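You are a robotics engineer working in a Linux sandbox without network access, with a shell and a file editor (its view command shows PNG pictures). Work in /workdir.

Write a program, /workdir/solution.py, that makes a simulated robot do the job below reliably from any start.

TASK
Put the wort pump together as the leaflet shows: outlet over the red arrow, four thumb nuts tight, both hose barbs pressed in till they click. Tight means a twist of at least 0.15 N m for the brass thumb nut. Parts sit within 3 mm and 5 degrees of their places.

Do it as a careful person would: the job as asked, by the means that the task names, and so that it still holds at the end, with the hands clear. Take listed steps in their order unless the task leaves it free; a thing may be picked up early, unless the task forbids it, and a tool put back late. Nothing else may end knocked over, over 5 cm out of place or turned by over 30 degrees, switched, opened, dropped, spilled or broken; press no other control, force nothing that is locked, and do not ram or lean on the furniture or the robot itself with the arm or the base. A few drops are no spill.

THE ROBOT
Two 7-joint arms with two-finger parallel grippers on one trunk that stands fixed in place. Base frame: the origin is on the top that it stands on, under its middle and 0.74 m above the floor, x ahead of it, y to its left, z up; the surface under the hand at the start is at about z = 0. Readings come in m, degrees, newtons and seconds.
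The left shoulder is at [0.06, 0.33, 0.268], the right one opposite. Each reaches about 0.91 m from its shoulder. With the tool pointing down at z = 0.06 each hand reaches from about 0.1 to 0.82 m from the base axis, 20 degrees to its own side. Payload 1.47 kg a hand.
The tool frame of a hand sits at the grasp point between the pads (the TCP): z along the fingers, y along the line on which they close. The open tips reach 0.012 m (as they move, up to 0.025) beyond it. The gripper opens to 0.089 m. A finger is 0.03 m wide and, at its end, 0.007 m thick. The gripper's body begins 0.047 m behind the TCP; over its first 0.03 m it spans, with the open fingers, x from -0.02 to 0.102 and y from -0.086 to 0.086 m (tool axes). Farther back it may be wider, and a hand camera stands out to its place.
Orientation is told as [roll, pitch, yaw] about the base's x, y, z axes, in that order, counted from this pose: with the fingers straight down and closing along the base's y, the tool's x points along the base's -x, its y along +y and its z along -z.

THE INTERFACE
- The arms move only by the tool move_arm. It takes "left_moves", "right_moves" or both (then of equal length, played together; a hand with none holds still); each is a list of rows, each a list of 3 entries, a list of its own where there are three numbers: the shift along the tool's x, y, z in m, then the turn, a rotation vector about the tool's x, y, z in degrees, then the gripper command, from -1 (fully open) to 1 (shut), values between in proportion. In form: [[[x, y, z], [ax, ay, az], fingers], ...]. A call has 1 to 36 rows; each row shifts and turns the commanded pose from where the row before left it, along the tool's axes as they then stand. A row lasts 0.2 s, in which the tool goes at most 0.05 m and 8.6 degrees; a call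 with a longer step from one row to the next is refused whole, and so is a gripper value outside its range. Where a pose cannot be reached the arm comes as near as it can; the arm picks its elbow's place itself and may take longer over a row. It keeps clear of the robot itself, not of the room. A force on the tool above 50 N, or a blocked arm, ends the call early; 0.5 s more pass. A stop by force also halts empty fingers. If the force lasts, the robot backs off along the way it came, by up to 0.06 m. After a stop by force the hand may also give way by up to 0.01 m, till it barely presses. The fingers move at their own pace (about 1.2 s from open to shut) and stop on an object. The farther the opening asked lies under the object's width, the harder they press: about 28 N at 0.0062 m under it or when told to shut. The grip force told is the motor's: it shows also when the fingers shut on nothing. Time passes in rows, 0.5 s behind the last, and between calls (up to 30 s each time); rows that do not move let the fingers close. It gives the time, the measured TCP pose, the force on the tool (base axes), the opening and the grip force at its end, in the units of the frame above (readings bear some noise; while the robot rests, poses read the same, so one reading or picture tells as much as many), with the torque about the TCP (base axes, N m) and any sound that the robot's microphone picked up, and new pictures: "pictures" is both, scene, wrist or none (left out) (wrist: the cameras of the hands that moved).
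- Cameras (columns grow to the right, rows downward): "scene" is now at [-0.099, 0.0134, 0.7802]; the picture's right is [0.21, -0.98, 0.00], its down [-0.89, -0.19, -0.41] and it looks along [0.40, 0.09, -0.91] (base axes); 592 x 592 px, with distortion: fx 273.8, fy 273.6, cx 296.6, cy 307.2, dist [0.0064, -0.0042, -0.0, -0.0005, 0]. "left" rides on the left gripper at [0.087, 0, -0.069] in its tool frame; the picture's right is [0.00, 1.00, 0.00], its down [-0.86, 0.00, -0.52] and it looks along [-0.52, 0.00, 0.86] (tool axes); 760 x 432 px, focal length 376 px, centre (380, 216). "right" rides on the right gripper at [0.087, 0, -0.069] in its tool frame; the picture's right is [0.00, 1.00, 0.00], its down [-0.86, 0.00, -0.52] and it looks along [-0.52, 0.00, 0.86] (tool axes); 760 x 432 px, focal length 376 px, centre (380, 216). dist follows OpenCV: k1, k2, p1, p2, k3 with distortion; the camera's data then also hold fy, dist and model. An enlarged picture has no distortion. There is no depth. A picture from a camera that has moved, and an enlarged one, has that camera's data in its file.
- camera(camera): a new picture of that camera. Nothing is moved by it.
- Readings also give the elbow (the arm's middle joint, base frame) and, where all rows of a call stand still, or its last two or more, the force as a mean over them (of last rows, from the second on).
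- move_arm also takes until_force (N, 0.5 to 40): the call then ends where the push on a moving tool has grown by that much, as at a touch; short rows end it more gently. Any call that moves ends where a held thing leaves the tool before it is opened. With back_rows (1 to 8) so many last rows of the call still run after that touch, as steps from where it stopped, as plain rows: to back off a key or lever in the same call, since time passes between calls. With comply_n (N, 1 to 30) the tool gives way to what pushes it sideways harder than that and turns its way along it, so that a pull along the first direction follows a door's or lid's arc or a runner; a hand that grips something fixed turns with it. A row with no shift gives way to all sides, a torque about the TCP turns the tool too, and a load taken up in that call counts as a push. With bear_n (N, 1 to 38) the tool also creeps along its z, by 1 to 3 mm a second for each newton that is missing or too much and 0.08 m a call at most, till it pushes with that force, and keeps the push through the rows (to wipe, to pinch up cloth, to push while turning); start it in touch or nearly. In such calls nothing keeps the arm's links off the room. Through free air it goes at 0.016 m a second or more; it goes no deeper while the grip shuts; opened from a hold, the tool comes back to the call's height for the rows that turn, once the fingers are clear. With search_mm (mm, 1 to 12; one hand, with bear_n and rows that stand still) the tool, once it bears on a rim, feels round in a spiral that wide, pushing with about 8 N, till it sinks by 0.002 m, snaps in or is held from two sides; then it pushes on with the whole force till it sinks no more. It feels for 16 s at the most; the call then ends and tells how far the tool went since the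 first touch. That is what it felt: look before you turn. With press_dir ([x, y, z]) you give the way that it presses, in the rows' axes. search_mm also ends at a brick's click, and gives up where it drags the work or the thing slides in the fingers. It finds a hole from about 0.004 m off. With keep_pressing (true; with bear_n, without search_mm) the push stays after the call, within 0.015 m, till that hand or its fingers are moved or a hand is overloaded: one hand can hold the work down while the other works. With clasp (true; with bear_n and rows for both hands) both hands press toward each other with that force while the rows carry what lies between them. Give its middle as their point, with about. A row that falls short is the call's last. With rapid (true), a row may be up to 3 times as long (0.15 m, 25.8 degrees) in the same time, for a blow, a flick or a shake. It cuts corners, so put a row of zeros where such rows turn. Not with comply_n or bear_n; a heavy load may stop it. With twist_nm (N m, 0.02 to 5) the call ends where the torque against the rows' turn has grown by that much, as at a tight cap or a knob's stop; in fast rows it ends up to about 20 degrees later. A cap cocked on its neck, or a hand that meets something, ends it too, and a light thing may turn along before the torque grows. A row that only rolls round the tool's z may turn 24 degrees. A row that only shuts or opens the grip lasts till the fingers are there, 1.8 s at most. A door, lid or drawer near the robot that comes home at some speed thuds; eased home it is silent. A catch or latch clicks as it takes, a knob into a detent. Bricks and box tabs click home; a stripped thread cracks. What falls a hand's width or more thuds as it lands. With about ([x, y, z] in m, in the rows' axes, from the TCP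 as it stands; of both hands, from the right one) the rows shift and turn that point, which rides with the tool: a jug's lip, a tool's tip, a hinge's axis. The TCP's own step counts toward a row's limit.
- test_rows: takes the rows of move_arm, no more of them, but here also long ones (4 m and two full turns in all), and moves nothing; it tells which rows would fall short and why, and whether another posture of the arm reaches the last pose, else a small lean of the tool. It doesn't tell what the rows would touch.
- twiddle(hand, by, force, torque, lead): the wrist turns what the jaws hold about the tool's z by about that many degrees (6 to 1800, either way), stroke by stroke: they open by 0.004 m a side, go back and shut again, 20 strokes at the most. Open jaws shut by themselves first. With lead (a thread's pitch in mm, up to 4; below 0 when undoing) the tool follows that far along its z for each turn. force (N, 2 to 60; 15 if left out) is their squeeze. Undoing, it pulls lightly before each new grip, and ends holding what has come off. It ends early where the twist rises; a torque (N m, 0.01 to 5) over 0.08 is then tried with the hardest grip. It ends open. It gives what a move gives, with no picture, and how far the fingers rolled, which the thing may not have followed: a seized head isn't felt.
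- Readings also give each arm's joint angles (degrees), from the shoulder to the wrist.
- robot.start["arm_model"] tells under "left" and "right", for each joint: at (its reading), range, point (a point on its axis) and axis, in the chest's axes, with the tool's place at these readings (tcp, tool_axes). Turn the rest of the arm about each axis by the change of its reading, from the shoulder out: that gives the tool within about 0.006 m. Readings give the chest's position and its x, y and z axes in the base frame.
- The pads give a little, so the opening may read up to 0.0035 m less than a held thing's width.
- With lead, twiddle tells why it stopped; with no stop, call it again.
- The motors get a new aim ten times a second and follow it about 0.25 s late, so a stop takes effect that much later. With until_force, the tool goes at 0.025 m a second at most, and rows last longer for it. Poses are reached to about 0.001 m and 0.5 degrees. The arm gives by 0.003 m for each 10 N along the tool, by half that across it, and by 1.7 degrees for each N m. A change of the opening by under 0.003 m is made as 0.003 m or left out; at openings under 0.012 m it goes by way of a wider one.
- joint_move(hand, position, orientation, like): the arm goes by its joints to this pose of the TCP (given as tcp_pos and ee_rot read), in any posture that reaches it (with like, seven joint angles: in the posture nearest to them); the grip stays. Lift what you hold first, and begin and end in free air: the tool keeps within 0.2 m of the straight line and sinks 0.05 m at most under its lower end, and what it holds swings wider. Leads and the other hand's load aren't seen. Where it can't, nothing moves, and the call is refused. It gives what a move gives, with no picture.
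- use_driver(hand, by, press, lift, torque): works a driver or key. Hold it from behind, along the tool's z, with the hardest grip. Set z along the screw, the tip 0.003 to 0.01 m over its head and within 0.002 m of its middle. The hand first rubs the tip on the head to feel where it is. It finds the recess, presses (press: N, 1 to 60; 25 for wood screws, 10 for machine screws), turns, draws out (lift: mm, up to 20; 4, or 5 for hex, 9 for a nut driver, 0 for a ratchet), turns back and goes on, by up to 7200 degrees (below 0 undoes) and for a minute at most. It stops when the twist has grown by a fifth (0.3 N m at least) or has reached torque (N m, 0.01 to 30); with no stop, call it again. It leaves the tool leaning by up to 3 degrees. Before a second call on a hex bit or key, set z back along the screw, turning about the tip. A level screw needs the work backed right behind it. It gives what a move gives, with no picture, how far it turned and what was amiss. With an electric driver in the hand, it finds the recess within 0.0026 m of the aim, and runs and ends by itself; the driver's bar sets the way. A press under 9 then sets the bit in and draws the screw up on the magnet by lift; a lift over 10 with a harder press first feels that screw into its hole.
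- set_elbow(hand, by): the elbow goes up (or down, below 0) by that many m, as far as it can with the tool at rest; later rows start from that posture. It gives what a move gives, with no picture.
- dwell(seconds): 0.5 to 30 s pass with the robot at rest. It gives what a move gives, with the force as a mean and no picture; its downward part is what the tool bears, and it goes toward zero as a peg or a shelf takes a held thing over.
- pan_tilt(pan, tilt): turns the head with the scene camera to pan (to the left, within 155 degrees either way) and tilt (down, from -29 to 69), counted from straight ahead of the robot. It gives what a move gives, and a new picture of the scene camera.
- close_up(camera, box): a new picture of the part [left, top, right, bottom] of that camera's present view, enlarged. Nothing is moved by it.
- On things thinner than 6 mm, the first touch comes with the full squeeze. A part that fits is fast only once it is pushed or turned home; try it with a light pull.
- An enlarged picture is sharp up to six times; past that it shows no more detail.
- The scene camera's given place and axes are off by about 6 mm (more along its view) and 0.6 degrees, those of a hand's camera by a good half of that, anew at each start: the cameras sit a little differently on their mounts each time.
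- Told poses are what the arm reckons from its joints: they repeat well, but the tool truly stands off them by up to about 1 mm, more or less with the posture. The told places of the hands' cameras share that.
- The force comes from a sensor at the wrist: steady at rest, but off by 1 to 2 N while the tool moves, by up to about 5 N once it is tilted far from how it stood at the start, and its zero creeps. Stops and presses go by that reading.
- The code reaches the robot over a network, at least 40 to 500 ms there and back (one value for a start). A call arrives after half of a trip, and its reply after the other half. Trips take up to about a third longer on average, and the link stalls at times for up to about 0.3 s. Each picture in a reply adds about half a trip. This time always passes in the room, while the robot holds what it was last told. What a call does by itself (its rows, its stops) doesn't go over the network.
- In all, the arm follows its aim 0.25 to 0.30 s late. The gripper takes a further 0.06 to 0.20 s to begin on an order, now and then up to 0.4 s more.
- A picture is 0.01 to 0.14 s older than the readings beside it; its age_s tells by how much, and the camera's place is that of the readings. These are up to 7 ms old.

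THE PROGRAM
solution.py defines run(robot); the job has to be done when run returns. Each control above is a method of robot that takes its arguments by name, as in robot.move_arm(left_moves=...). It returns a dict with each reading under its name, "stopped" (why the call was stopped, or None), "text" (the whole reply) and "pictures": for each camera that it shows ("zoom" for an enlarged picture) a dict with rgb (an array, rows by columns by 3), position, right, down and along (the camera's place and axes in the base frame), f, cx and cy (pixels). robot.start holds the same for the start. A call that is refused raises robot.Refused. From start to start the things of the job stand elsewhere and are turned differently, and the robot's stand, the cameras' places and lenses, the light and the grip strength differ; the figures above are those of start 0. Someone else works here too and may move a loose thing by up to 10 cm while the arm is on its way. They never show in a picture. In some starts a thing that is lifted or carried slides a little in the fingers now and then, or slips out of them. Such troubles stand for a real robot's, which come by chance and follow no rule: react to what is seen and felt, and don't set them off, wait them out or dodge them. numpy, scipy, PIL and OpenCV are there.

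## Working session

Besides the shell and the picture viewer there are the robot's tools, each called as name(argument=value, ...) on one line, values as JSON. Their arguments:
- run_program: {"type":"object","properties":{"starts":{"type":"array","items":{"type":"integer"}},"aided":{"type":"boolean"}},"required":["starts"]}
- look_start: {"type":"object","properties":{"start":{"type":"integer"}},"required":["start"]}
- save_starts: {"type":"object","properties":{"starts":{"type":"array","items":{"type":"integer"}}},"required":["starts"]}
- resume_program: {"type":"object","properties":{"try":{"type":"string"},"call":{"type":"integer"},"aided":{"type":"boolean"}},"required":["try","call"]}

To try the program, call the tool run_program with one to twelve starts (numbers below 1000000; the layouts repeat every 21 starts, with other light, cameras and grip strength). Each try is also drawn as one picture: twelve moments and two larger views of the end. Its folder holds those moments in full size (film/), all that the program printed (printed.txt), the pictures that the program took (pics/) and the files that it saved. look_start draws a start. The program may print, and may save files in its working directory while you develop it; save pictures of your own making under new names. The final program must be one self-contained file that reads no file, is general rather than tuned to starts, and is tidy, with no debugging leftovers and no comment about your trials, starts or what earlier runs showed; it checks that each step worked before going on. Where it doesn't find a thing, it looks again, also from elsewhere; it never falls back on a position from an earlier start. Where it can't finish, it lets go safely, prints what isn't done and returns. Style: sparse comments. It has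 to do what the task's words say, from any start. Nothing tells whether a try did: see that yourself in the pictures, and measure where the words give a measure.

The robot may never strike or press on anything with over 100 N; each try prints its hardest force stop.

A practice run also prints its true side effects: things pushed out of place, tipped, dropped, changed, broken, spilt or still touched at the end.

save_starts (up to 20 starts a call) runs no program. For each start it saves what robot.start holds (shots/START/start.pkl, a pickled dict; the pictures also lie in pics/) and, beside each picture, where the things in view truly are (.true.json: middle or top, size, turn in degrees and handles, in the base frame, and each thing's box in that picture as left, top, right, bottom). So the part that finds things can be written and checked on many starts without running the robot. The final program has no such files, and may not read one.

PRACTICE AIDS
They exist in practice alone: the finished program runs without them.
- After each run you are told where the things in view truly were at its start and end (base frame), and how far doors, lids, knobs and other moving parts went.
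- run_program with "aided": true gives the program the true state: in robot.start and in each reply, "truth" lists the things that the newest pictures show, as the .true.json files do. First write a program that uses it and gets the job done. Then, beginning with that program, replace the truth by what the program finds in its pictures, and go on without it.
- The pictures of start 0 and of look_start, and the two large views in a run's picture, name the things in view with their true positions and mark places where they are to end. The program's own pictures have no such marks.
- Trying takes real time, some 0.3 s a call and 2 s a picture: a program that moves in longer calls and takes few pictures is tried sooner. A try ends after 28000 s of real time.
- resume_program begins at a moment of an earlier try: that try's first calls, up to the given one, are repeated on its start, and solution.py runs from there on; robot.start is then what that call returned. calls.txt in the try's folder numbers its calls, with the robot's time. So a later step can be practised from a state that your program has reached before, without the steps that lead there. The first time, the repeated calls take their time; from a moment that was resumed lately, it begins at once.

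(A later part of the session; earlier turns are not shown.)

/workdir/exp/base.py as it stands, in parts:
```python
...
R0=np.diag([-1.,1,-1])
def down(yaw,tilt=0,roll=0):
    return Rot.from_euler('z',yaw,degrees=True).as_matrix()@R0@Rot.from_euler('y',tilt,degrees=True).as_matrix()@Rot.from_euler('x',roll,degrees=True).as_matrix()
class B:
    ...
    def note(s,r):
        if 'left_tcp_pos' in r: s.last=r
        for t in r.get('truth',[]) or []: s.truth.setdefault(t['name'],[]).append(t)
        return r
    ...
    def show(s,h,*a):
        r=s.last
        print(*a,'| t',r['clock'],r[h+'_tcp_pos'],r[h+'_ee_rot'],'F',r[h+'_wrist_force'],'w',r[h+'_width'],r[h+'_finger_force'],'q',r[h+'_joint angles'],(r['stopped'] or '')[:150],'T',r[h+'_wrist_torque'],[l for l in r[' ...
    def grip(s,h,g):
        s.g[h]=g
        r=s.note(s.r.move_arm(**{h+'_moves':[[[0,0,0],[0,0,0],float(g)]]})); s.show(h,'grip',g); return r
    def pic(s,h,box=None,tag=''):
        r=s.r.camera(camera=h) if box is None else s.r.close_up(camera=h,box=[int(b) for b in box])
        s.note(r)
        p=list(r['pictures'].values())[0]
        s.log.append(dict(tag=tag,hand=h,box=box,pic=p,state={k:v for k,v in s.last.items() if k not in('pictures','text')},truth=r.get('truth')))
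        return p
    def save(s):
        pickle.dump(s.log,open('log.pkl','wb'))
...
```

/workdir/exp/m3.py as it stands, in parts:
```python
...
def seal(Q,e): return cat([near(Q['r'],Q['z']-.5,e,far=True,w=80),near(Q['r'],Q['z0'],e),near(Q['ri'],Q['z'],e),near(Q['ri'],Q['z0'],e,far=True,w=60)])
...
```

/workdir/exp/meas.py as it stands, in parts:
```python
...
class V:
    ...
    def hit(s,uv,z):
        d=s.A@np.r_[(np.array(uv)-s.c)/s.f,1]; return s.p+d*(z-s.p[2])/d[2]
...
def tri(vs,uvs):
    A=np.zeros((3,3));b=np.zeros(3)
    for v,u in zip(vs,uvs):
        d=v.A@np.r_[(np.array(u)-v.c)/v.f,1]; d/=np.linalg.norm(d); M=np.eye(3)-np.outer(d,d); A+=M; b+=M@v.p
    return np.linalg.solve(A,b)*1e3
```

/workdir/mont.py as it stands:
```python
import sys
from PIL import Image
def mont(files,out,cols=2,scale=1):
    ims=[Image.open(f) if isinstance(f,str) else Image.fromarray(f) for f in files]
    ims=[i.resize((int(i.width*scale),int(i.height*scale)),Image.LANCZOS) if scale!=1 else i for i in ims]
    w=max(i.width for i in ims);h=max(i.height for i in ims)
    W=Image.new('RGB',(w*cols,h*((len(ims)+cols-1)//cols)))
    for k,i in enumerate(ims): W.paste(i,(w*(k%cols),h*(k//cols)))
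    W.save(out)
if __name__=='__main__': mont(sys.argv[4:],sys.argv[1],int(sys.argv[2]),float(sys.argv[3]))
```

View /workdir/pics/a.png

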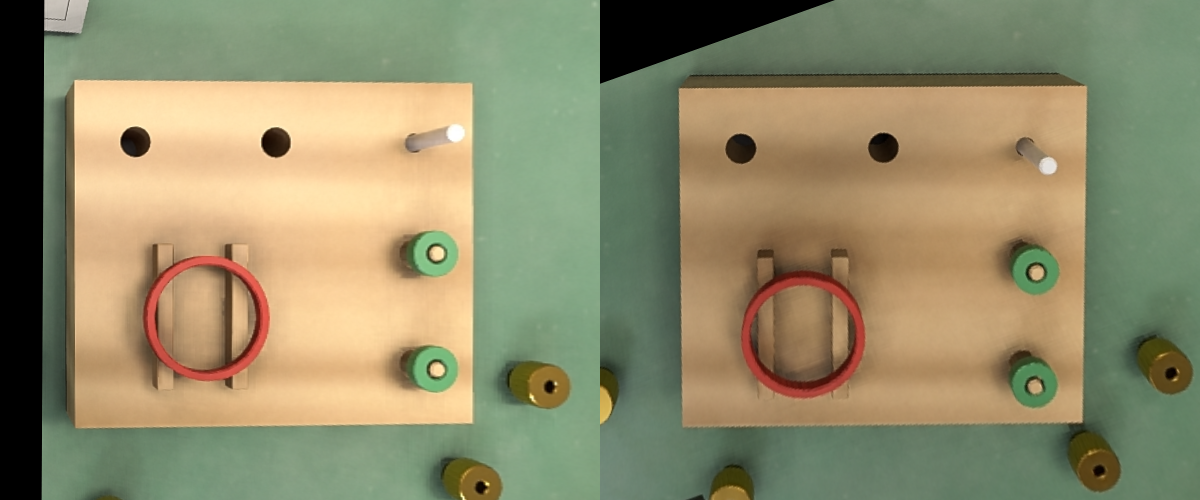

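View /workdir/pics/b.png

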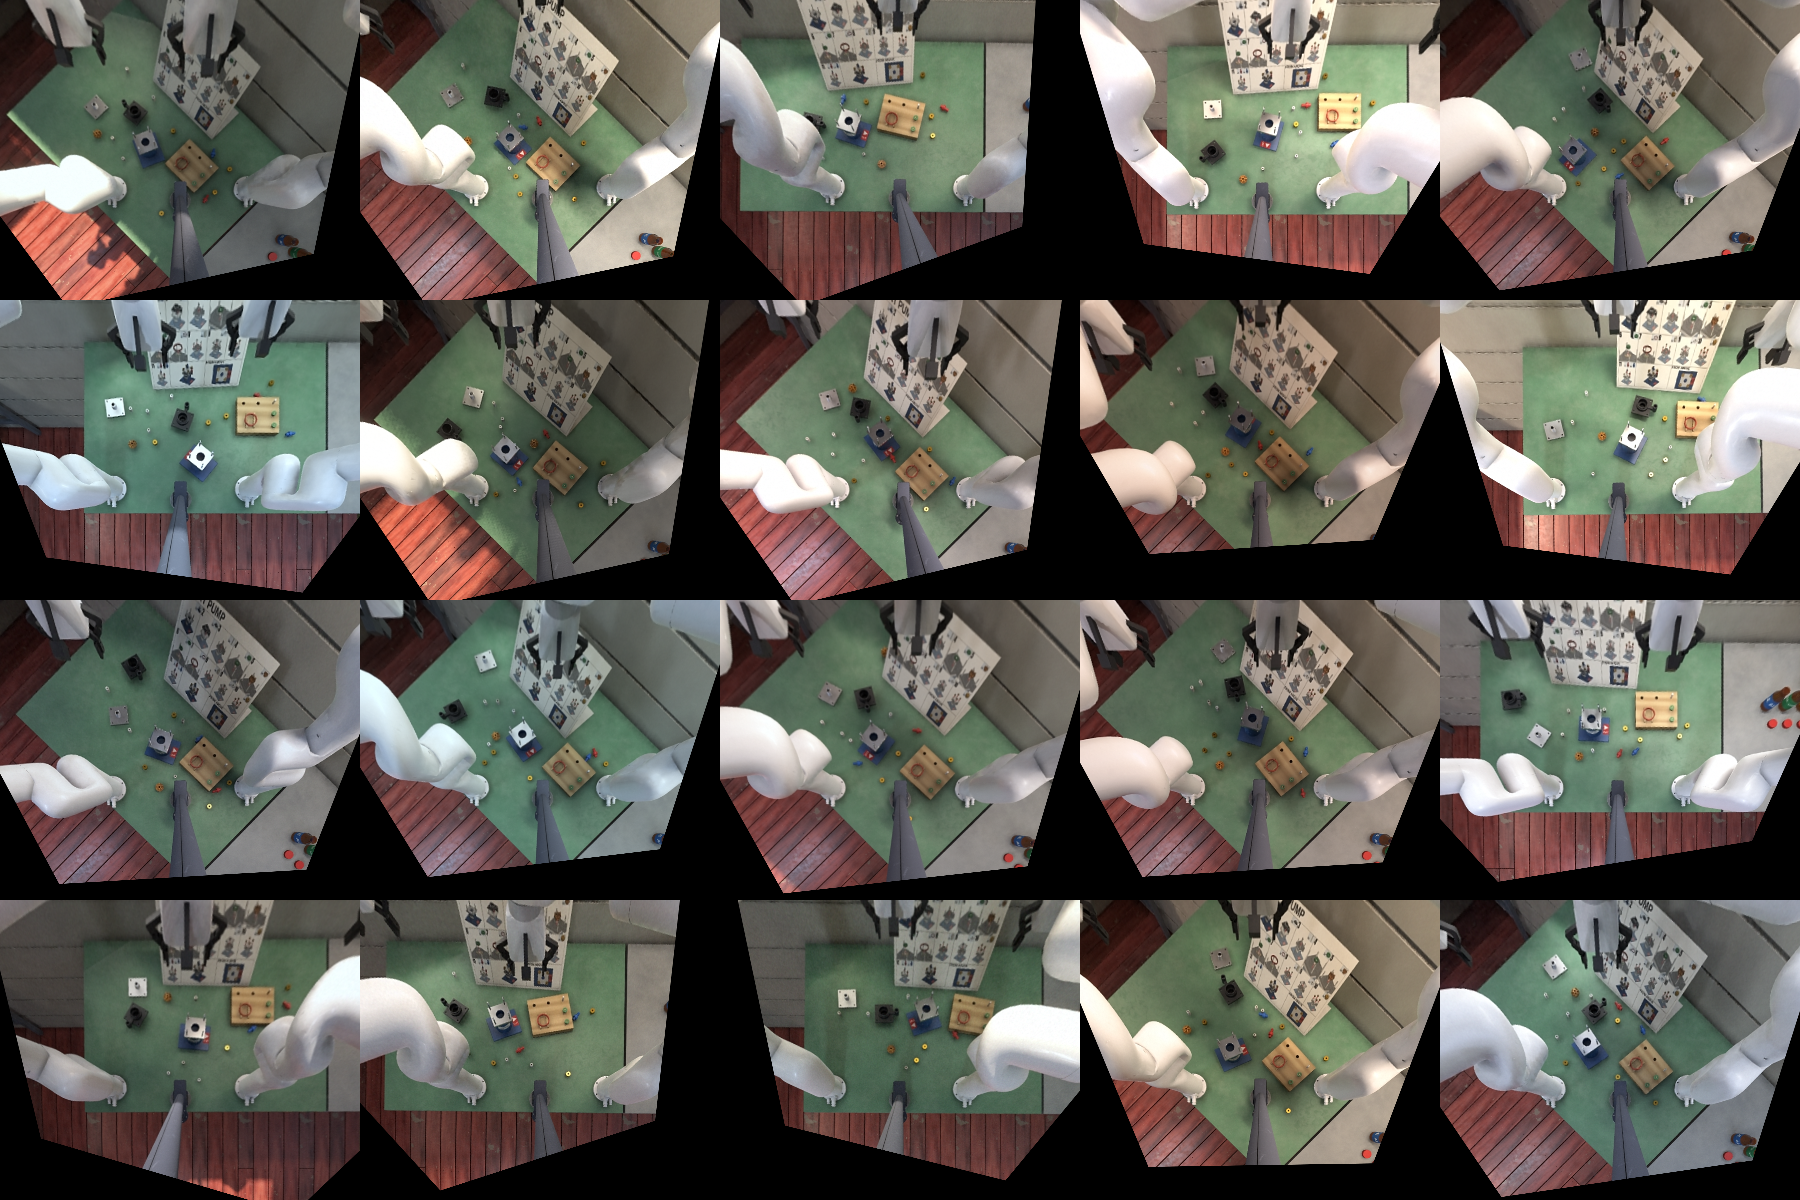

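```bash
cd /workdir
cat > src/10_kin.py <<'E'
import numpy as np
import cv2
from scipy.optimize import least_squares
from scipy.spatial.transform import Rotation

HANDS = ("left", "right")
UP = np.array([0.0, 0.0, 1.0])
FINGERS_DOWN = np.diag([-1.0, 1.0, -1.0])
CAMERA_AT = np.array([0.087, 0.0, -0.069])
CAMERA_LOOK = np.array([-0.5183, 0.0, 0.8552])
FULL_OPEN = 0.089


# ---------------------------------------------------------------- geometry

def unit(v):
    v = np.asarray(v, float)
    return v / np.maximum(np.linalg.norm(v, axis=-1, keepdims=True), 1e-12)


def wrap(degrees, period=360.0):
    return (degrees + period / 2) % period - period / 2


def turn(axis, degrees):
    return Rotation.from_rotvec(np.radians(degrees) * unit(axis)).as_matrix()


def yawed(degrees):
    c, s = np.cos(np.radians(degrees)), np.sin(np.radians(degrees))
    return np.array([[c, -s, 0], [s, c, 0], [0, 0, 1.0]])


def heading(v):
    return float(np.degrees(np.arctan2(v[1], v[0])))


def frame(R=np.eye(3), p=(0, 0, 0)):
    T = np.eye(4)
    T[:3, :3], T[:3, 3] = R, p
    return T


def shifted(T, by):
    return frame(T[:3, :3], T[:3, 3] + by)


def apply(T, points):
    return np.asarray(points, float) @ T[:3, :3].T + T[:3, 3]


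def inverse(T):
    return frame(T[:3, :3].T, -T[:3, :3].T @ T[:3, 3])


def angle_between(A, B):
    return float(np.degrees(np.arccos(np.clip((np.trace(A[:3, :3].T @ B[:3, :3]) - 1) / 2, -1, 1))))


def tool_axes(yaw, lean=0.0):
    """Fingers down; a positive lean lifts the camera's side of the hand."""
    return yawed(yaw) @ FINGERS_DOWN @ turn((0, 1, 0), -lean)


def tip_reach(width):
    """How far the finger tips stand out beyond the TCP at this opening."""
    return float(np.sqrt(0.055 ** 2 - (width / 2 - 0.0085) ** 2) - 0.0295)


# ---------------------------------------------------------------- kinematics

class Arm:
    """Batched forward and inverse kinematics from the robot's own arm model."""

    def __init__(self, model, chest):
        self.at = np.array(model["at"], float)
        self.low, self.high = np.array(model["range"], float).T
        self.points = np.array(model["point"], float) + chest
        self.axes = unit(model["axis"])
        u, _, vt = np.linalg.svd(np.array(model["tool_axes"], float).T)
        self.tool = frame(u @ vt, np.array(model["tcp"]) + chest)
        self.base = self.points[0] * [1, 1, 0]
        self.sense = np.sign(self.axes[0, 2])
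        self.cross = np.array([np.cross(np.eye(3), a) for a in self.axes])

    def forward(self, q):
        """Joint points, joint axes and tool frames for joint angles of shape (n, 7)."""
        delta = np.radians(np.atleast_2d(q) - self.at)
        n = len(delta)
        R, t = np.tile(np.eye(3), (n, 1, 1)), np.zeros((n, 3))
        points, axes = np.empty((n, 7, 3)), np.empty((n, 7, 3))
        for i, K in enumerate(self.cross):
            points[:, i], axes[:, i] = R @ self.points[i] + t, R @ self.axes[i]
            a = delta[:, i, None, None]
            R = R @ (np.eye(3) + np.sin(a) * K + (1 - np.cos(a)) * (K @ K))
            t = points[:, i] - R @ self.points[i]
        T = np.tile(np.eye(4), (n, 1, 1))
        T[:, :3, :3], T[:, :3, 3] = R @ self.tool[:3, :3], R @ self.tool[:3, 3] + t
        return points, axes, T

    def solve(self, goals, q, locked=None, rounds=25):
        """Joint angles near q for each goal frame, and which of them reach it."""
        q = np.array(q, float)
        live = np.arange(len(q))
        reached = np.zeros(len(q), bool)
        for _ in range(rounds):
            points, axes, T = self.forward(q[live])
            spin = Rotation.from_matrix(goals[live, :3, :3] @ T[:, :3, :3].transpose(0, 2, 1)).as_rotvec()
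            error = np.hstack([goals[live, :3, 3] - T[:, :3, 3], 0.3 * spin])
            size = np.linalg.norm(error, axis=1)
            J = np.concatenate([np.cross(axes, T[:, None, :3, 3] - points), 0.3 * axes], 2)
            if locked is not None:
                J[:, locked] = 0
            damping = (1e-5 + 0.05 * size ** 2)[:, None, None] * np.eye(6)
            step = np.degrees(J @ np.linalg.solve(J.transpose(0, 2, 1) @ J + damping, error[..., None]))[..., 0]
            step *= np.minimum(1, 25 / (np.abs(step).max(1, keepdims=True) + 1e-9))
            q[live] = np.clip(q[live] + step, self.low + 1, self.high - 1)
            reached[live] = size < 3e-4
            live = live[size >= 3e-4]
            if not len(live):
                break
        return q, reached

    def postures(self, goals, swivels):
        """Elbow-up solutions for each goal and each swivel of the upper arm: (goal index, angles)."""
        index = np.repeat(np.arange(len(goals)), len(swivels))
        goals = np.asarray(goals)[index]
        wrist = goals[:, :3, 3] - 0.247 * goals[:, :3, 2] - self.base
        reach = np.hypot(wrist[:, 0], wrist[:, 1])
        q = np.zeros((len(goals), 7))
        q[:, 2] = np.tile(swivels, len(goals) // len(swivels))
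        q[:, 0] = self.sense * np.degrees(np.arctan2(wrist[:, 1], wrist[:, 0])) - 0.8 * q[:, 2]
        q[:, 1] = np.interp(reach, (0.2, 0.45, 0.7), (-35, 5, 55))
        q[:, 3] = np.interp(reach, (0.2, 0.45, 0.7), (160, 125, 55))
        q[:, 5] = 180 - q[:, 3] - q[:, 1]
        q = np.clip(q, self.low + 1, self.high - 1)
        _, axes, T = self.forward(q)
        sine = (np.cross(T[:, :3, 1], goals[:, :3, 1]) * axes[:, 6]).sum(1)
        q[:, 6] = np.degrees(np.arctan2(sine, (T[:, :3, 1] * goals[:, :3, 1]).sum(1)))
        q, reached = self.solve(goals, q, locked=2)
        return index[reached], q[reached]
E
cat > exp/e3.py <<'E'
def rpy(R): return [float(a) for a in Rot.from_matrix(R@R0).as_euler('xyz',degrees=True)]
def run(robot):
    b=B(robot); s=robot.start
    A={h:Arm(s['arm_model'][h],np.array(s['chest position'])) for h in HANDS}
    def jm(h,p,R,sw=0,like=True):
        i,q=A[h].postures([frame(R,p)],[sw])
        if not len(q): print('no ik',h,p,file=b.out); return False
        q0=np.array(b.last[h+'_joint angles']); t0=b.last['clock']
        try: r=b.note(robot.joint_move(hand=h,position=[float(x) for x in p],orientation=rpy(R),like=[float(x) for x in q[0]]))
        except robot.Refused as e: print('refused',h,p,q.round(),e,file=b.out); return False
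        b.cmd[h]=(np.array(p,float),R)
        b.show(h,'jm',np.round(p,3),q[0].round(1).tolist(),'dq',abs(q[0]-q0).max().round(),'dt',round(r['clock']-t0,1)); return True
    def probe(h,d):
        r=robot.test_rows(**{h+'_moves':[[list(map(float,b.cmd[h][1].T@np.array(d))),[0,0,0],float(b.g[h])]]}); print('probe',h,b.cmd[h][0],d,r['text'],file=b.out)
    jm('left',[0.3,0.4,0.45],down(180))
    jm('right',[0.25,-0.15,0.35],down(180))
    jm('right',[0.22,-0.05,0.3],down(180,-35)); b.pic('right',tag='post')
    jm('right',[0.2,-0.2,0.3],down(140,-35)); b.pic('right',tag='post')
    jm('right',[0.25,-0.1,0.3],down(180))
    b.grip('right',0.5)
    jm('left',[0.4,0.15,0.3],down(-120,-50)); b.pic('left',tag='grip')
    jm('right',[0.25,-0.1,0.3],down(-120)); b.pic('left',tag='grip')
    jm('left',[0.3,0.4,0.45],down(180))
    for z in (0.3,0.2,0.1,0.03):
        if z==0.3: jm('right',[0.2,-0.0,z],down(180))
        r=robot.test_rows(right_moves=[[[0,0,0.3-z+1e-4],[0,0,0],.5],[[-0.2,0,0],[0,0,0],.5]]); print(z,r['text'],file=b.out)
    for sw in (0,30,60,-30,-60):
        jm('right',[0.25,0.1,0.25],down(-90),sw)
        r=robot.test_rows(right_moves=[[list(map(float,b.cmd['right'][1].T@np.array(d))),[0,0,0],.5] for d in ([-0.22,0.11,0],[0,0,-0.22])]); print(sw,r['text'],file=b.out)
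    b.pic('scene')
    b.save()
E
cat src/10_kin.py exp/base.py exp/e3.py > solution.py
```

```text
(no output)
```

run_program(starts=[6], aided=true)

```text
start 6: the program ran to its end; ended at 37 s after 29 calls; force stops 0; side effects: none; picture: runs/006_start6/film.png
truly, at the start (base frame, m): pump motor middle [0.21, 0.164, 0.065], turned -132.0 degrees; pump housing middle [0.32, 0.437, 0.025], turned -130.0 degrees; thrust washer middle [0.103, -0.136, 0.039], turned -130.0 degrees; impeller middle [0.27, 0.042, 0.012], turned 139.0 degrees; thrust washer middle [0.061, -0.1, 0.039], turned -130.0 degrees; housing seal middle [0.151, -0.033, 0.039], turned -130.0 degrees; pump cover middle [0.502, 0.34, 0.014], turned 75.0 degrees; stud sleeve middle [0.044, 0.135, 0.009], turned 87.0 degrees; stud sleeve middle [0.466, 0.236, 0.009], turned -18.0 degrees; stud sleeve middle [0.351, 0.204, 0.009], turned -60.0 degrees; stud sleeve middle [0.39, 0.194, 0.009], turned 145.0 degrees; brass thumb nut middle [0.026, 0.228, 0.008], turned 41.0 degrees; brass thumb nut middle [-0.028, -0.184, 0.008], turned 42.0 degrees; brass thumb nut middle [0.173, -0.291, 0.008], turned -103.0 degrees; blue hose barb middle [0.088, 0.116, 0.011], turned 28.0 degrees; red hose barb middle [0.316, -0.018, 0.011], turned -148.0 degrees
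truly, at the end (base frame, m): pump motor middle [0.21, 0.164, 0.065], turned -132.0 degrees; pump housing middle [0.32, 0.437, 0.025], turned -130.0 degrees; ceramic shaft middle [0.145, -0.172, 0.028], turned -130.0 degrees; thrust washer middle [0.103, -0.136, 0.039], turned -130.0 degrees; impeller middle [0.27, 0.042, 0.012], turned 139.0 degrees; thrust washer middle [0.061, -0.1, 0.039], turned -130.0 degrees; housing seal middle [0.151, -0.033, 0.039], turned -130.0 degrees; pump cover middle [0.502, 0.34, 0.014], turned 75.0 degrees; stud sleeve middle [0.044, 0.135, 0.009], turned 87.0 degrees; stud sleeve middle [0.466, 0.236, 0.009], turned -18.0 degrees; stud sleeve middle [0.351, 0.204, 0.009], turned -60.0 degrees; brass thumb nut middle [0.026, 0.228, 0.008], turned 41.0 degrees; brass thumb nut middle [-0.028, -0.184, 0.008], turned 42.0 degrees; brass thumb nut middle [0.173, -0.291, 0.008], turned -103.0 degrees; blue hose barb middle [0.088, 0.116, 0.011], turned 28.0 degrees; red hose barb middle [0.316, -0.018, 0.011], turned -148.0 degrees
```

```bash
cd /workdir; cat runs/006*/out.txt | sed -e 's/ F \[[^]]*\] w [^q]*/ /' -e 's/T \[.*//' | cut -c1-300; python3 - <<'E'
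import pickle
from mont import mont
L=pickle.load(open('runs/006_start6/log.pkl','rb'))
mont([l['pic']['rgb'][::-1,::-1].copy() for l in L[:4]],'pics/a.png',2,1)
E
```

```text
jm [0.3  0.4  0.45] [-16.3, -37.4, 0.0, 112.3, -0.0, 105.1, -16.3] dq 176.0 dt 4.2 | t 4.2 [0.2999, 0.4, 0.4498] [0.0, 0.2, -179.9] q [-15.2, -37.6, -0.6, 112.5, -0.3, 104.9, -15.7]  
jm [ 0.25 -0.15  0.35] [43.5, -42.0, 0.0, 132.3, 0.0, 89.7, 43.5] dq 172.0 dt 4.2 | t 8.4 [0.2496, -0.1496, 0.3498] [-0.1, 0.1, 179.9] q [41.2, -42.2, 1.5, 132.4, 1.0, 89.7, 42.5]  
jm [ 0.22 -0.05  0.3 ] [42.3, -11.4, 0.0, 119.1, 23.0, 98.9, 40.4] dq 31.0 dt 1.6 | t 10.0 [0.2206, -0.0498, 0.2991] [0.4, -35.1, -180.0] q [40.9, -11.0, 1.4, 118.8, 23.0, 99.3, 40.2]  
jm [ 0.2 -0.2  0.3] [7.1, -44.7, 0.0, 144.5, 25.7, 104.2, 48.2] dq 34.0 dt 1.8 | t 11.8 [0.2, -0.2, 0.2999] [0.0, -34.8, 140.0] q [6.7, -44.9, 0.4, 144.5, 25.7, 104.3, 47.9]  
jm [ 0.25 -0.1   0.3 ] [50.5, -35.7, 0.0, 136.8, 0.0, 78.9, 50.5] dq 44.0 dt 1.9 | t 13.7 [0.2497, -0.0995, 0.3004] [0.3, -0.1, 179.9] q [48.5, -35.5, 1.6, 136.5, 0.8, 79.3, 49.7]  
grip 0.5 | t 15.6 [0.2497, -0.0997, 0.3002] [0.2, -0.1, 179.9] q [48.4, -35.6, 1.6, 136.6, 0.9, 79.2, 49.7]  
jm [0.4  0.15 0.3 ] [1.7, -5.6, 0.0, 120.1, 42.5, 93.7, 53.4] dq 69.0 dt 2.2 | t 17.8 [0.3999, 0.1499, 0.3] [-0.3, -50.0, -119.8] q [-0.5, -5.5, 2.2, 120.0, 42.6, 93.9, 53.5]  
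jm [ 0.25 -0.1   0.3 ] [50.5, -35.7, 0.0, 136.8, 0.0, 78.9, -9.5] dq 59.0 dt 2.2 | t 20.0 [0.2501, -0.1002, 0.3002] [-0.1, -0.1, -119.8] q [49.2, -35.6, 0.9, 136.7, 0.6, 79.1, -10.4]  
jm [0.3  0.4  0.45] [-16.3, -37.4, 0.0, 112.3, -0.0, 105.1, -16.3] dq 70.0 dt 2.4 | t 22.4 [0.2993, 0.4003, 0.4503] [0.2, -0.1, -179.9] q [-15.3, -37.4, -0.6, 112.2, -0.2, 105.3, -15.8]  
jm [ 0.2 -0.   0.3] [67.0, -23.4, 0.0, 128.0, 0.0, 75.5, 67.0] dq 77.0 dt 2.3 | t 24.7 [0.1999, 0.0002, 0.2997] [-0.2, 0.1, -180.0] q [64.2, -23.6, 2.4, 128.2, 1.0, 75.3, 66.1]  
0.3 every row is in reach
0.2 right hand would fall short: row 2 (row 2: the arm would meet the robot's body; short by 0.027 m and 0.0 degrees; no clear posture reaches the last pose from here)
0.1 right hand would fall short: row 2 (row 2: the arm would meet the robot's body; short by 0.054 m and 0.0 degrees; no clear posture reaches the last pose from here)
0.03 right hand would fall short: row 2 (row 2: the arm would meet the robot's body; short by 0.073 m and 0.0 degrees; no clear posture reaches the last pose from here)
jm [0.25 0.1  0.25] [66.2, -0.7, 0.0, 114.0, 0.0, 66.6, -23.8] dq 90.0 dt 3.1 | t 27.8 [0.2501, 0.1003, 0.2504] [-0.1, -0.2, -90.1] q [69.7, -0.5, -3.5, 113.7, 0.0, 67.0, -23.7]  
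0 right hand would fall short: row 1, 2 (row 1: the arm would meet the other arm; short by 0.108 m and 0.0 degrees; no clear posture reaches the last pose from here; it does with the tool turned by [21.0, -21.0, 0.0] degrees about the base axes)
jm [0.25 0.1  0.25] [36.0, -0.8, 30.0, 114.0, 0.4, 66.6, -24.1] dq 34.0 dt 1.6 | t 29.4 [0.2501, 0.1002, 0.2493] [-0.1, -0.2, -90.2] q [69.7, -0.5, -3.5, 113.9, 0.0, 66.8, -23.6]  
30 right hand would fall short: row 1, 2 (row 1: the arm would meet the other arm; short by 0.108 m and 0.0 degrees; no clear posture reaches the last pose from here; it does with the tool turned by [21.0, -21.0, 0.0] degrees about the base axes)
jm [0.25 0.1  0.25] [5.7, -1.3, 60.0, 114.0, 1.2, 66.6, -24.8] dq 64.0 dt 2.2 | t 31.6 [0.2502, 0.1001, 0.25] [-0.2, 0.0, -90.2] q [8.5, -1.0, 57.2, 113.9, 1.1, 66.8, -24.5]  
60 right hand would fall short: row 1, 2 (row 1: the arm would meet the other arm; short by 0.108 m and 0.0 degrees; no clear posture reaches the last pose from here; it does with the tool turned by [30.0, 0.0, 0.0] degrees about the base axes)
jm [0.25 0.1  0.25] [96.3, -0.8, -30.0, 114.0, -0.4, 66.6, -23.5] dq 88.0 dt 2.6 | t 34.2 [0.25, 0.1001, 0.25] [0.1, 0.3, -90.1] q [48.6, -1.0, 17.5, 114.4, 0.4, 66.2, -24.0]  
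-30 right hand would fall short: row 1, 2 (row 1: the arm would meet the other arm; short by 0.108 m and 0.0 degrees; no clear posture reaches the last pose from here; it does with the tool turned by [21.0, -21.0, 0.0] degrees about the base axes)
jm [0.25 0.1  0.25] [126.7, -1.3, -60.0, 114.0, -1.2, 66.6, -22.8] dq 78.0 dt 2.6 | t 36.8 [0.2505, 0.0999, 0.2499] [0.0, 0.1, -90.1] q [103.7, -0.9, -37.4, 114.1, -0.5, 66.6, -23.4]  
-60 right hand would fall short: row 1, 2 (row 1: the arm would meet the other arm; short by 0.108 m and 0.0 degrees; no clear posture reaches the last pose from here; it does with the tool turned by [21.0, -21.0, 0.0] degrees about the base axes)
```

View /workdir/pics/a.png

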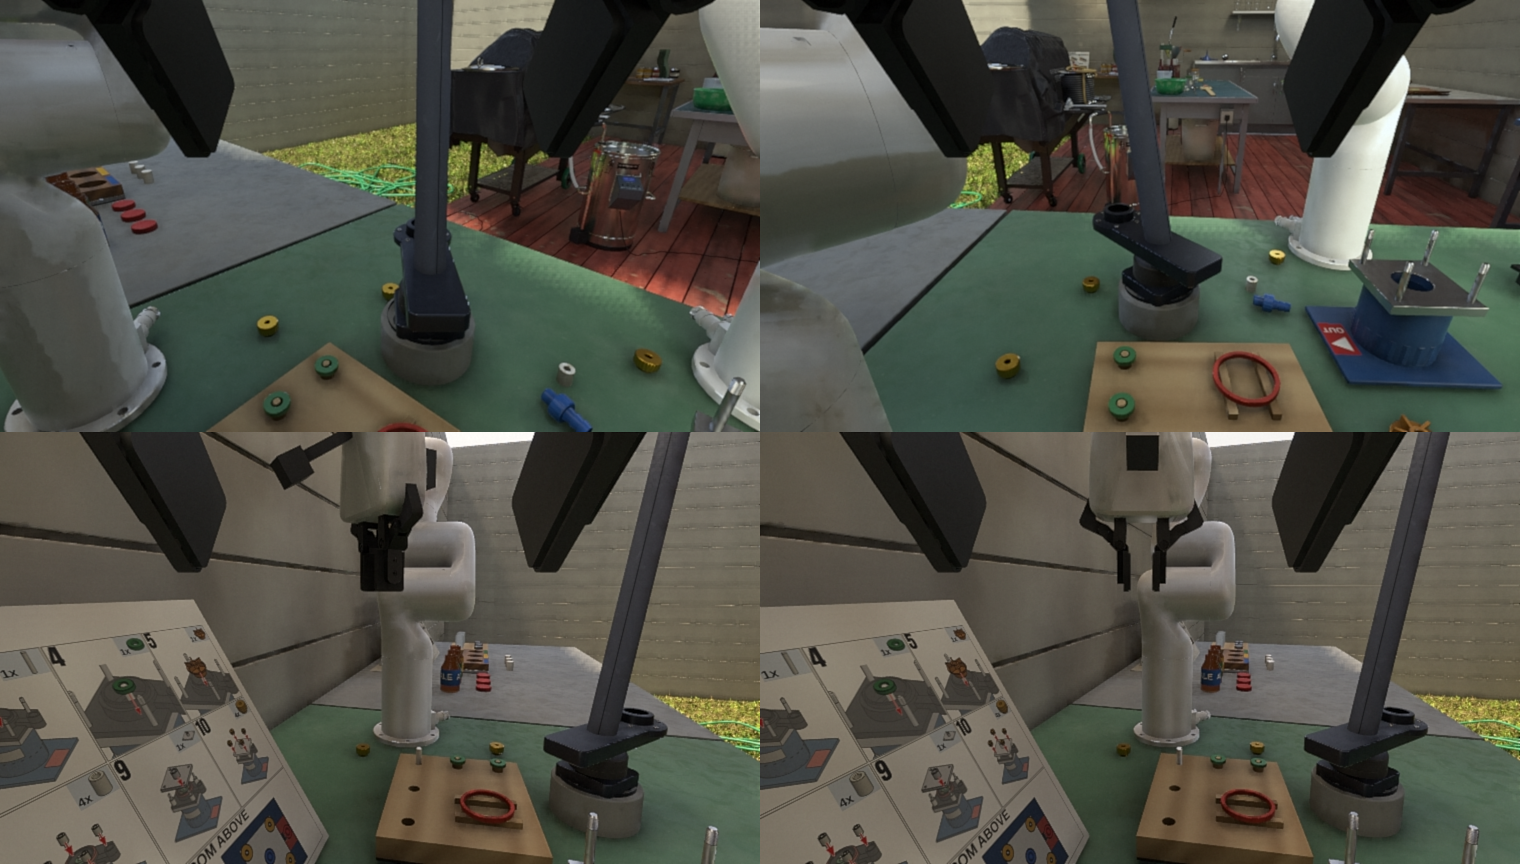

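```bash
cd /workdir/exp; sed -i 's/turn((0, 1, 0), -lean)/turn((0, 1, 0), lean)/' ../src/10_kin.py; cat > m4.py <<'E'
from meas import *
L=pickle.load(open('/workdir/runs/006_start6/log.pkl','rb'))
vs=[V(l['pic']) for l in L]
f=lambda u,v:(759-u,431-v)
print('pole bottom',tri(vs[:3],[f(432,270),f(398,238),f(602,298)]).round())
def onplane(v,uv,k,c):
    d=v.A@np.r_[(np.array(uv)-v.c)/v.f,1]; return ((v.p+d*(c-v.p[k])/d[k])*1e3).round()
for uv in ((656,0),(686,0),(587,295),(618,300),(543,303),(563,312),(563,326),(667,298),(657,280),(548,370),(643,385),(595,407)): print(uv,onplane(vs[2],f(*uv),1,0))
print('bracket',[onplane(vs[0],f(*uv),2,0.095) for uv in ((409,318),(470,316),(395,230),(452,235))],[onplane(vs[1],f(*uv),2,0.095) for uv in ((441,270),(461,258),(333,215))])
print('disc',[onplane(vs[0],f(*uv),2,0.0) for uv in ((385,355),(473,355),(432,384))],[onplane(vs[1],f(*uv),2,0.0) for uv in ((360,320),(437,320),(398,338))])
# gripper in tool frame
from scipy.spatial.transform import Rotation as Rot
for i,pts,k in ((2,((360,158),(403,158),(358,95),(405,92),(341,85),(341,10),(425,10),(271,33),(293,55),(314,31),(295,11),(340,10)),1),(3,((363,158),(370,158),(357,158),(353,115),(352,105),(321,78),(332,62),(329,10),(430,10),(444,80),(365,80)),0)):
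    st=L[i]['state']; R=Rot.from_euler('xyz',st['right_ee_rot'],degrees=True).as_matrix()@np.diag([-1,1,-1]); p=np.array(st['right_tcp_pos']); v=vs[i]
    o=R.T@(v.p-p); out=[]
    for uv in pts:
        d=R.T@v.A@np.r_[(np.array(f(*uv))-v.c)/v.f,1]; out.append(((o-d*o[k]/d[k])*1e3).round().astype(int).tolist())
    print(i,o.round(2),out)
# leaflet
s=V(pickle.load(open('../shots/6/start.pkl','rb'))['pictures']['scene'])
print('leaflet top right',tri([s,vs[2]],[(454,200),f(194,168)]).round(),'foot right',tri([s,vs[2]],[(375,290),f(329,405)]).round(), 'foot left',s.hit((290,201),0).round(3))
print('table',[s.hit(u,0).round(3) for u in ((89,212),(270,127),(520,345),(356,556))])
print('wall foot',[vs[2].hit(f(*u),0).round(3) for u in ((275,322),(330,275))])
s=V(pickle.load(open('../shots/14/start.pkl','rb'))['pictures']['scene'])
print([s.hit(u,0).round(3) for u in ((245,271),(340,285),(187,228),(446,258))],[onplane(s,u,2,z) for u in ((246,190),(362,206)) for z in (0.26,0.28)])
E
python3 m4.py
```

```text
pole bottom [ -2.   0. 103.]
(656, 0) [-54.  -0. 456.]
(686, 0) [-125.    0.  470.]
(587, 295) [ 30.   0. 117.]
(618, 300) [-40.   0.  97.]
(543, 303) [110.   0. 123.]
(563, 312) [ 74.  -0. 105.]
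(563, 326) [71.  0. 88.]
(667, 298) [-175.    0.   74.]
(657, 280) [-138.    0.  107.]
(548, 370) [93.  0. 40.]
(643, 385) [-134.    0.  -52.]
(595, 407) [-12.   0. -43.]
bracket [array([ 70., -26.,  95.]), array([68., 27., 95.]), array([-103.,  -32.,   95.]), array([-88.,  39.,  95.])] [array([68., -6., 95.]), array([66., 29., 95.]), array([-123.,  -14.,   95.])]
disc [array([ 15., -45.,   0.]), array([15., 51.,  0.]), array([54.,  1.,  0.])] [array([-16., -51.,   0.]), array([45., 22.,  0.]), array([ 38., -36.,   0.])]
2 [ 0.2  -0.34  0.02] [[28, 0, 24], [-24, 0, 24], [30, 0, -37], [-25, 0, -45], [48, 0, -45], [47, 0, -112], [-49, 0, -130], [113, 0, -82], [95, 0, -67], [74, 0, -90], [92, 0, -104], [48, 0, -112]]
3 [0.4  0.01 0.02] [[0, 22, 24], [0, 14, 24], [0, 28, 24], [0, 32, -20], [0, 33, -30], [0, 64, -56], [0, 52, -72], [0, 54, -121], [0, -46, -121], [0, -62, -55], [0, 19, -54]]
leaflet top right [ 426. -227.  269.] foot right [ 313. -127.    1.] foot left [0.595 0.187 0.   ]
table [array([0.405, 0.83 , 0.   ]), array([0.936, 0.344, 0.   ]), array([ 0.239, -0.538,  0.   ]), array([-0.314, -0.164,  0.   ])]
wall foot [array([ 0.305, -0.366,  0.   ]), array([ 0.125, -0.558,  0.   ])]
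[array([0.572, 0.336, 0.   ]), array([ 0.56 , -0.065, -0.   ]), array([0.794, 0.687, 0.   ]), array([ 0.785, -0.515,  0.   ])] [array([742., 334., 260.]), array([711., 322., 280.]), array([712., -94., 260.]), array([682., -90., 280.])]
```

```bash
cd /workdir
python3 - <<'E'
import re,numpy as np
for l in open('runs/005_start14/out.txt'):
    a=re.findall(r'\[([^\]]*)\]',l)
    g=np.array(a[0].split(),float); m=np.array(eval(a[1])); print(((m-g)*1e3).round(1).tolist(),a[2],end=' | ')
E
```

```text
[-0.2, 0.0, -0.2] 0.0, 0.0, -10.1 | [-0.4, 0.2, -0.4] 0.2, 0.1, 0.0 | [-0.4, 0.2, -0.3] 0.1, -0.1, 0.0 | [0.5, -0.1, -0.1] -0.1, 25.0, 20.2 | [0.2, -0.2, 0.1] -0.1, 0.2, 59.9 | [0.4, 0.5, -0.4] 0.2, -0.2, 120.0 | [0.5, -0.1, 0.7] 0.2, -0.1, 175.2 | [0.3, 0.4, -0.8] 0.2, 0.2, 119.9 | [-0.5, 0.5, -0.3] 0.0, 0.3, 60.0 | [0.3, 0.6, 0.3] 0.3, 0.3, 60.1 | [0.2, 0.1, -0.2] -0.3, 29.9, 59.8 | [-0.4, 0.4, -0.3] -0.1, 0.0, 119.9 | [0.4, -0.4, 0.2] 0.1, -0.3, 175.2 | [0.5, 1.0, 0.0] 0.0, -25.0, 175.2 | [0.2, 0.1, -0.3] -0.1, 0.0, 175.1 | [0.5, 0.4, 0.6] 0.2, -0.1, 175.0 | [-0.4, -0.2, 0.5] 0.0, -25.3, 175.2 | [-0.3, 0.7, 0.5] -0.1, 0.0, 120.2 | [-0.3, 0.4, 0.6] 0.0, 0.0, 59.9 | [-0.4, 0.4, 0.6] 0.0, -0.1, 60.0 | [-0.9, 0.1, 1.0] 0.3, 0.0, 60.1 | [-0.2, 0.5, 0.1] -0.1, -0.2, 175.1 | [-0.4, -0.1, 0.5] -0.3, 0.3, 120.2 | [0.4, -0.4, 0.1] 0.1, 0.1, 119.9 | [0.1, -0.4, 1.0] 0.1, 0.0, 60.0 | [0.1, -0.5, 0.7] 0.1, 20.3, 30.1 | [-0.1, 0.6, 0.9] 0.0, 0.0, 60.1 | [-0.5, 0.1, -0.8] -0.3, 0.2, -10.1 | [-0.2, 0.5, -0.1] 0.5, -25.1, -10.0 | [0.7, 1.5, -0.2] 0.2, 30.0, -9.7 | [-0.7, 0.7, 0.3] -0.1, 0.0, -90.1 | [-0.5, 0.4, -0.1] -0.1, 0.0, -90.0 | [-0.2, 0.9, -0.4] -0.1, -25.1, -90.0 | [0.3, 0.3, -0.1] -0.3, -0.1, -150.2 | [0.0, 0.7, -0.8] -0.1, 0.0, -150.0 | [0.3, 0.4, -0.4] 0.1, 0.1, -89.8 | [0.0, 0.0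, 0.2] 0.1, -25.2, -90.2 | [-0.8, 0.5, -1.2] 0.2, -0.2, -90.0 | [0.0, 0.6, -1.0] 0.1, 0.0, -160.3 | [-0.7, 0.5, -0.9] 0.2, 0.0, -160.1 | [-0.9, 0.2, -0.6] 0.2, 0.0, -90.0 | [0.1, 0.7, 0.3] 0.2, -20.0, -90.0 | [-0.7, 0.9, -1.4] 0.1, 0.0, -133.9 | [3.6, 4.8, 0.2] 0.2, 26.4, -133.8 | [4.6, 5.8, -1.9] -3.9, 0.1, -44.0 | [12.9, 14.6, -0.1] -3.5, 0.1, -43.9 | 
```

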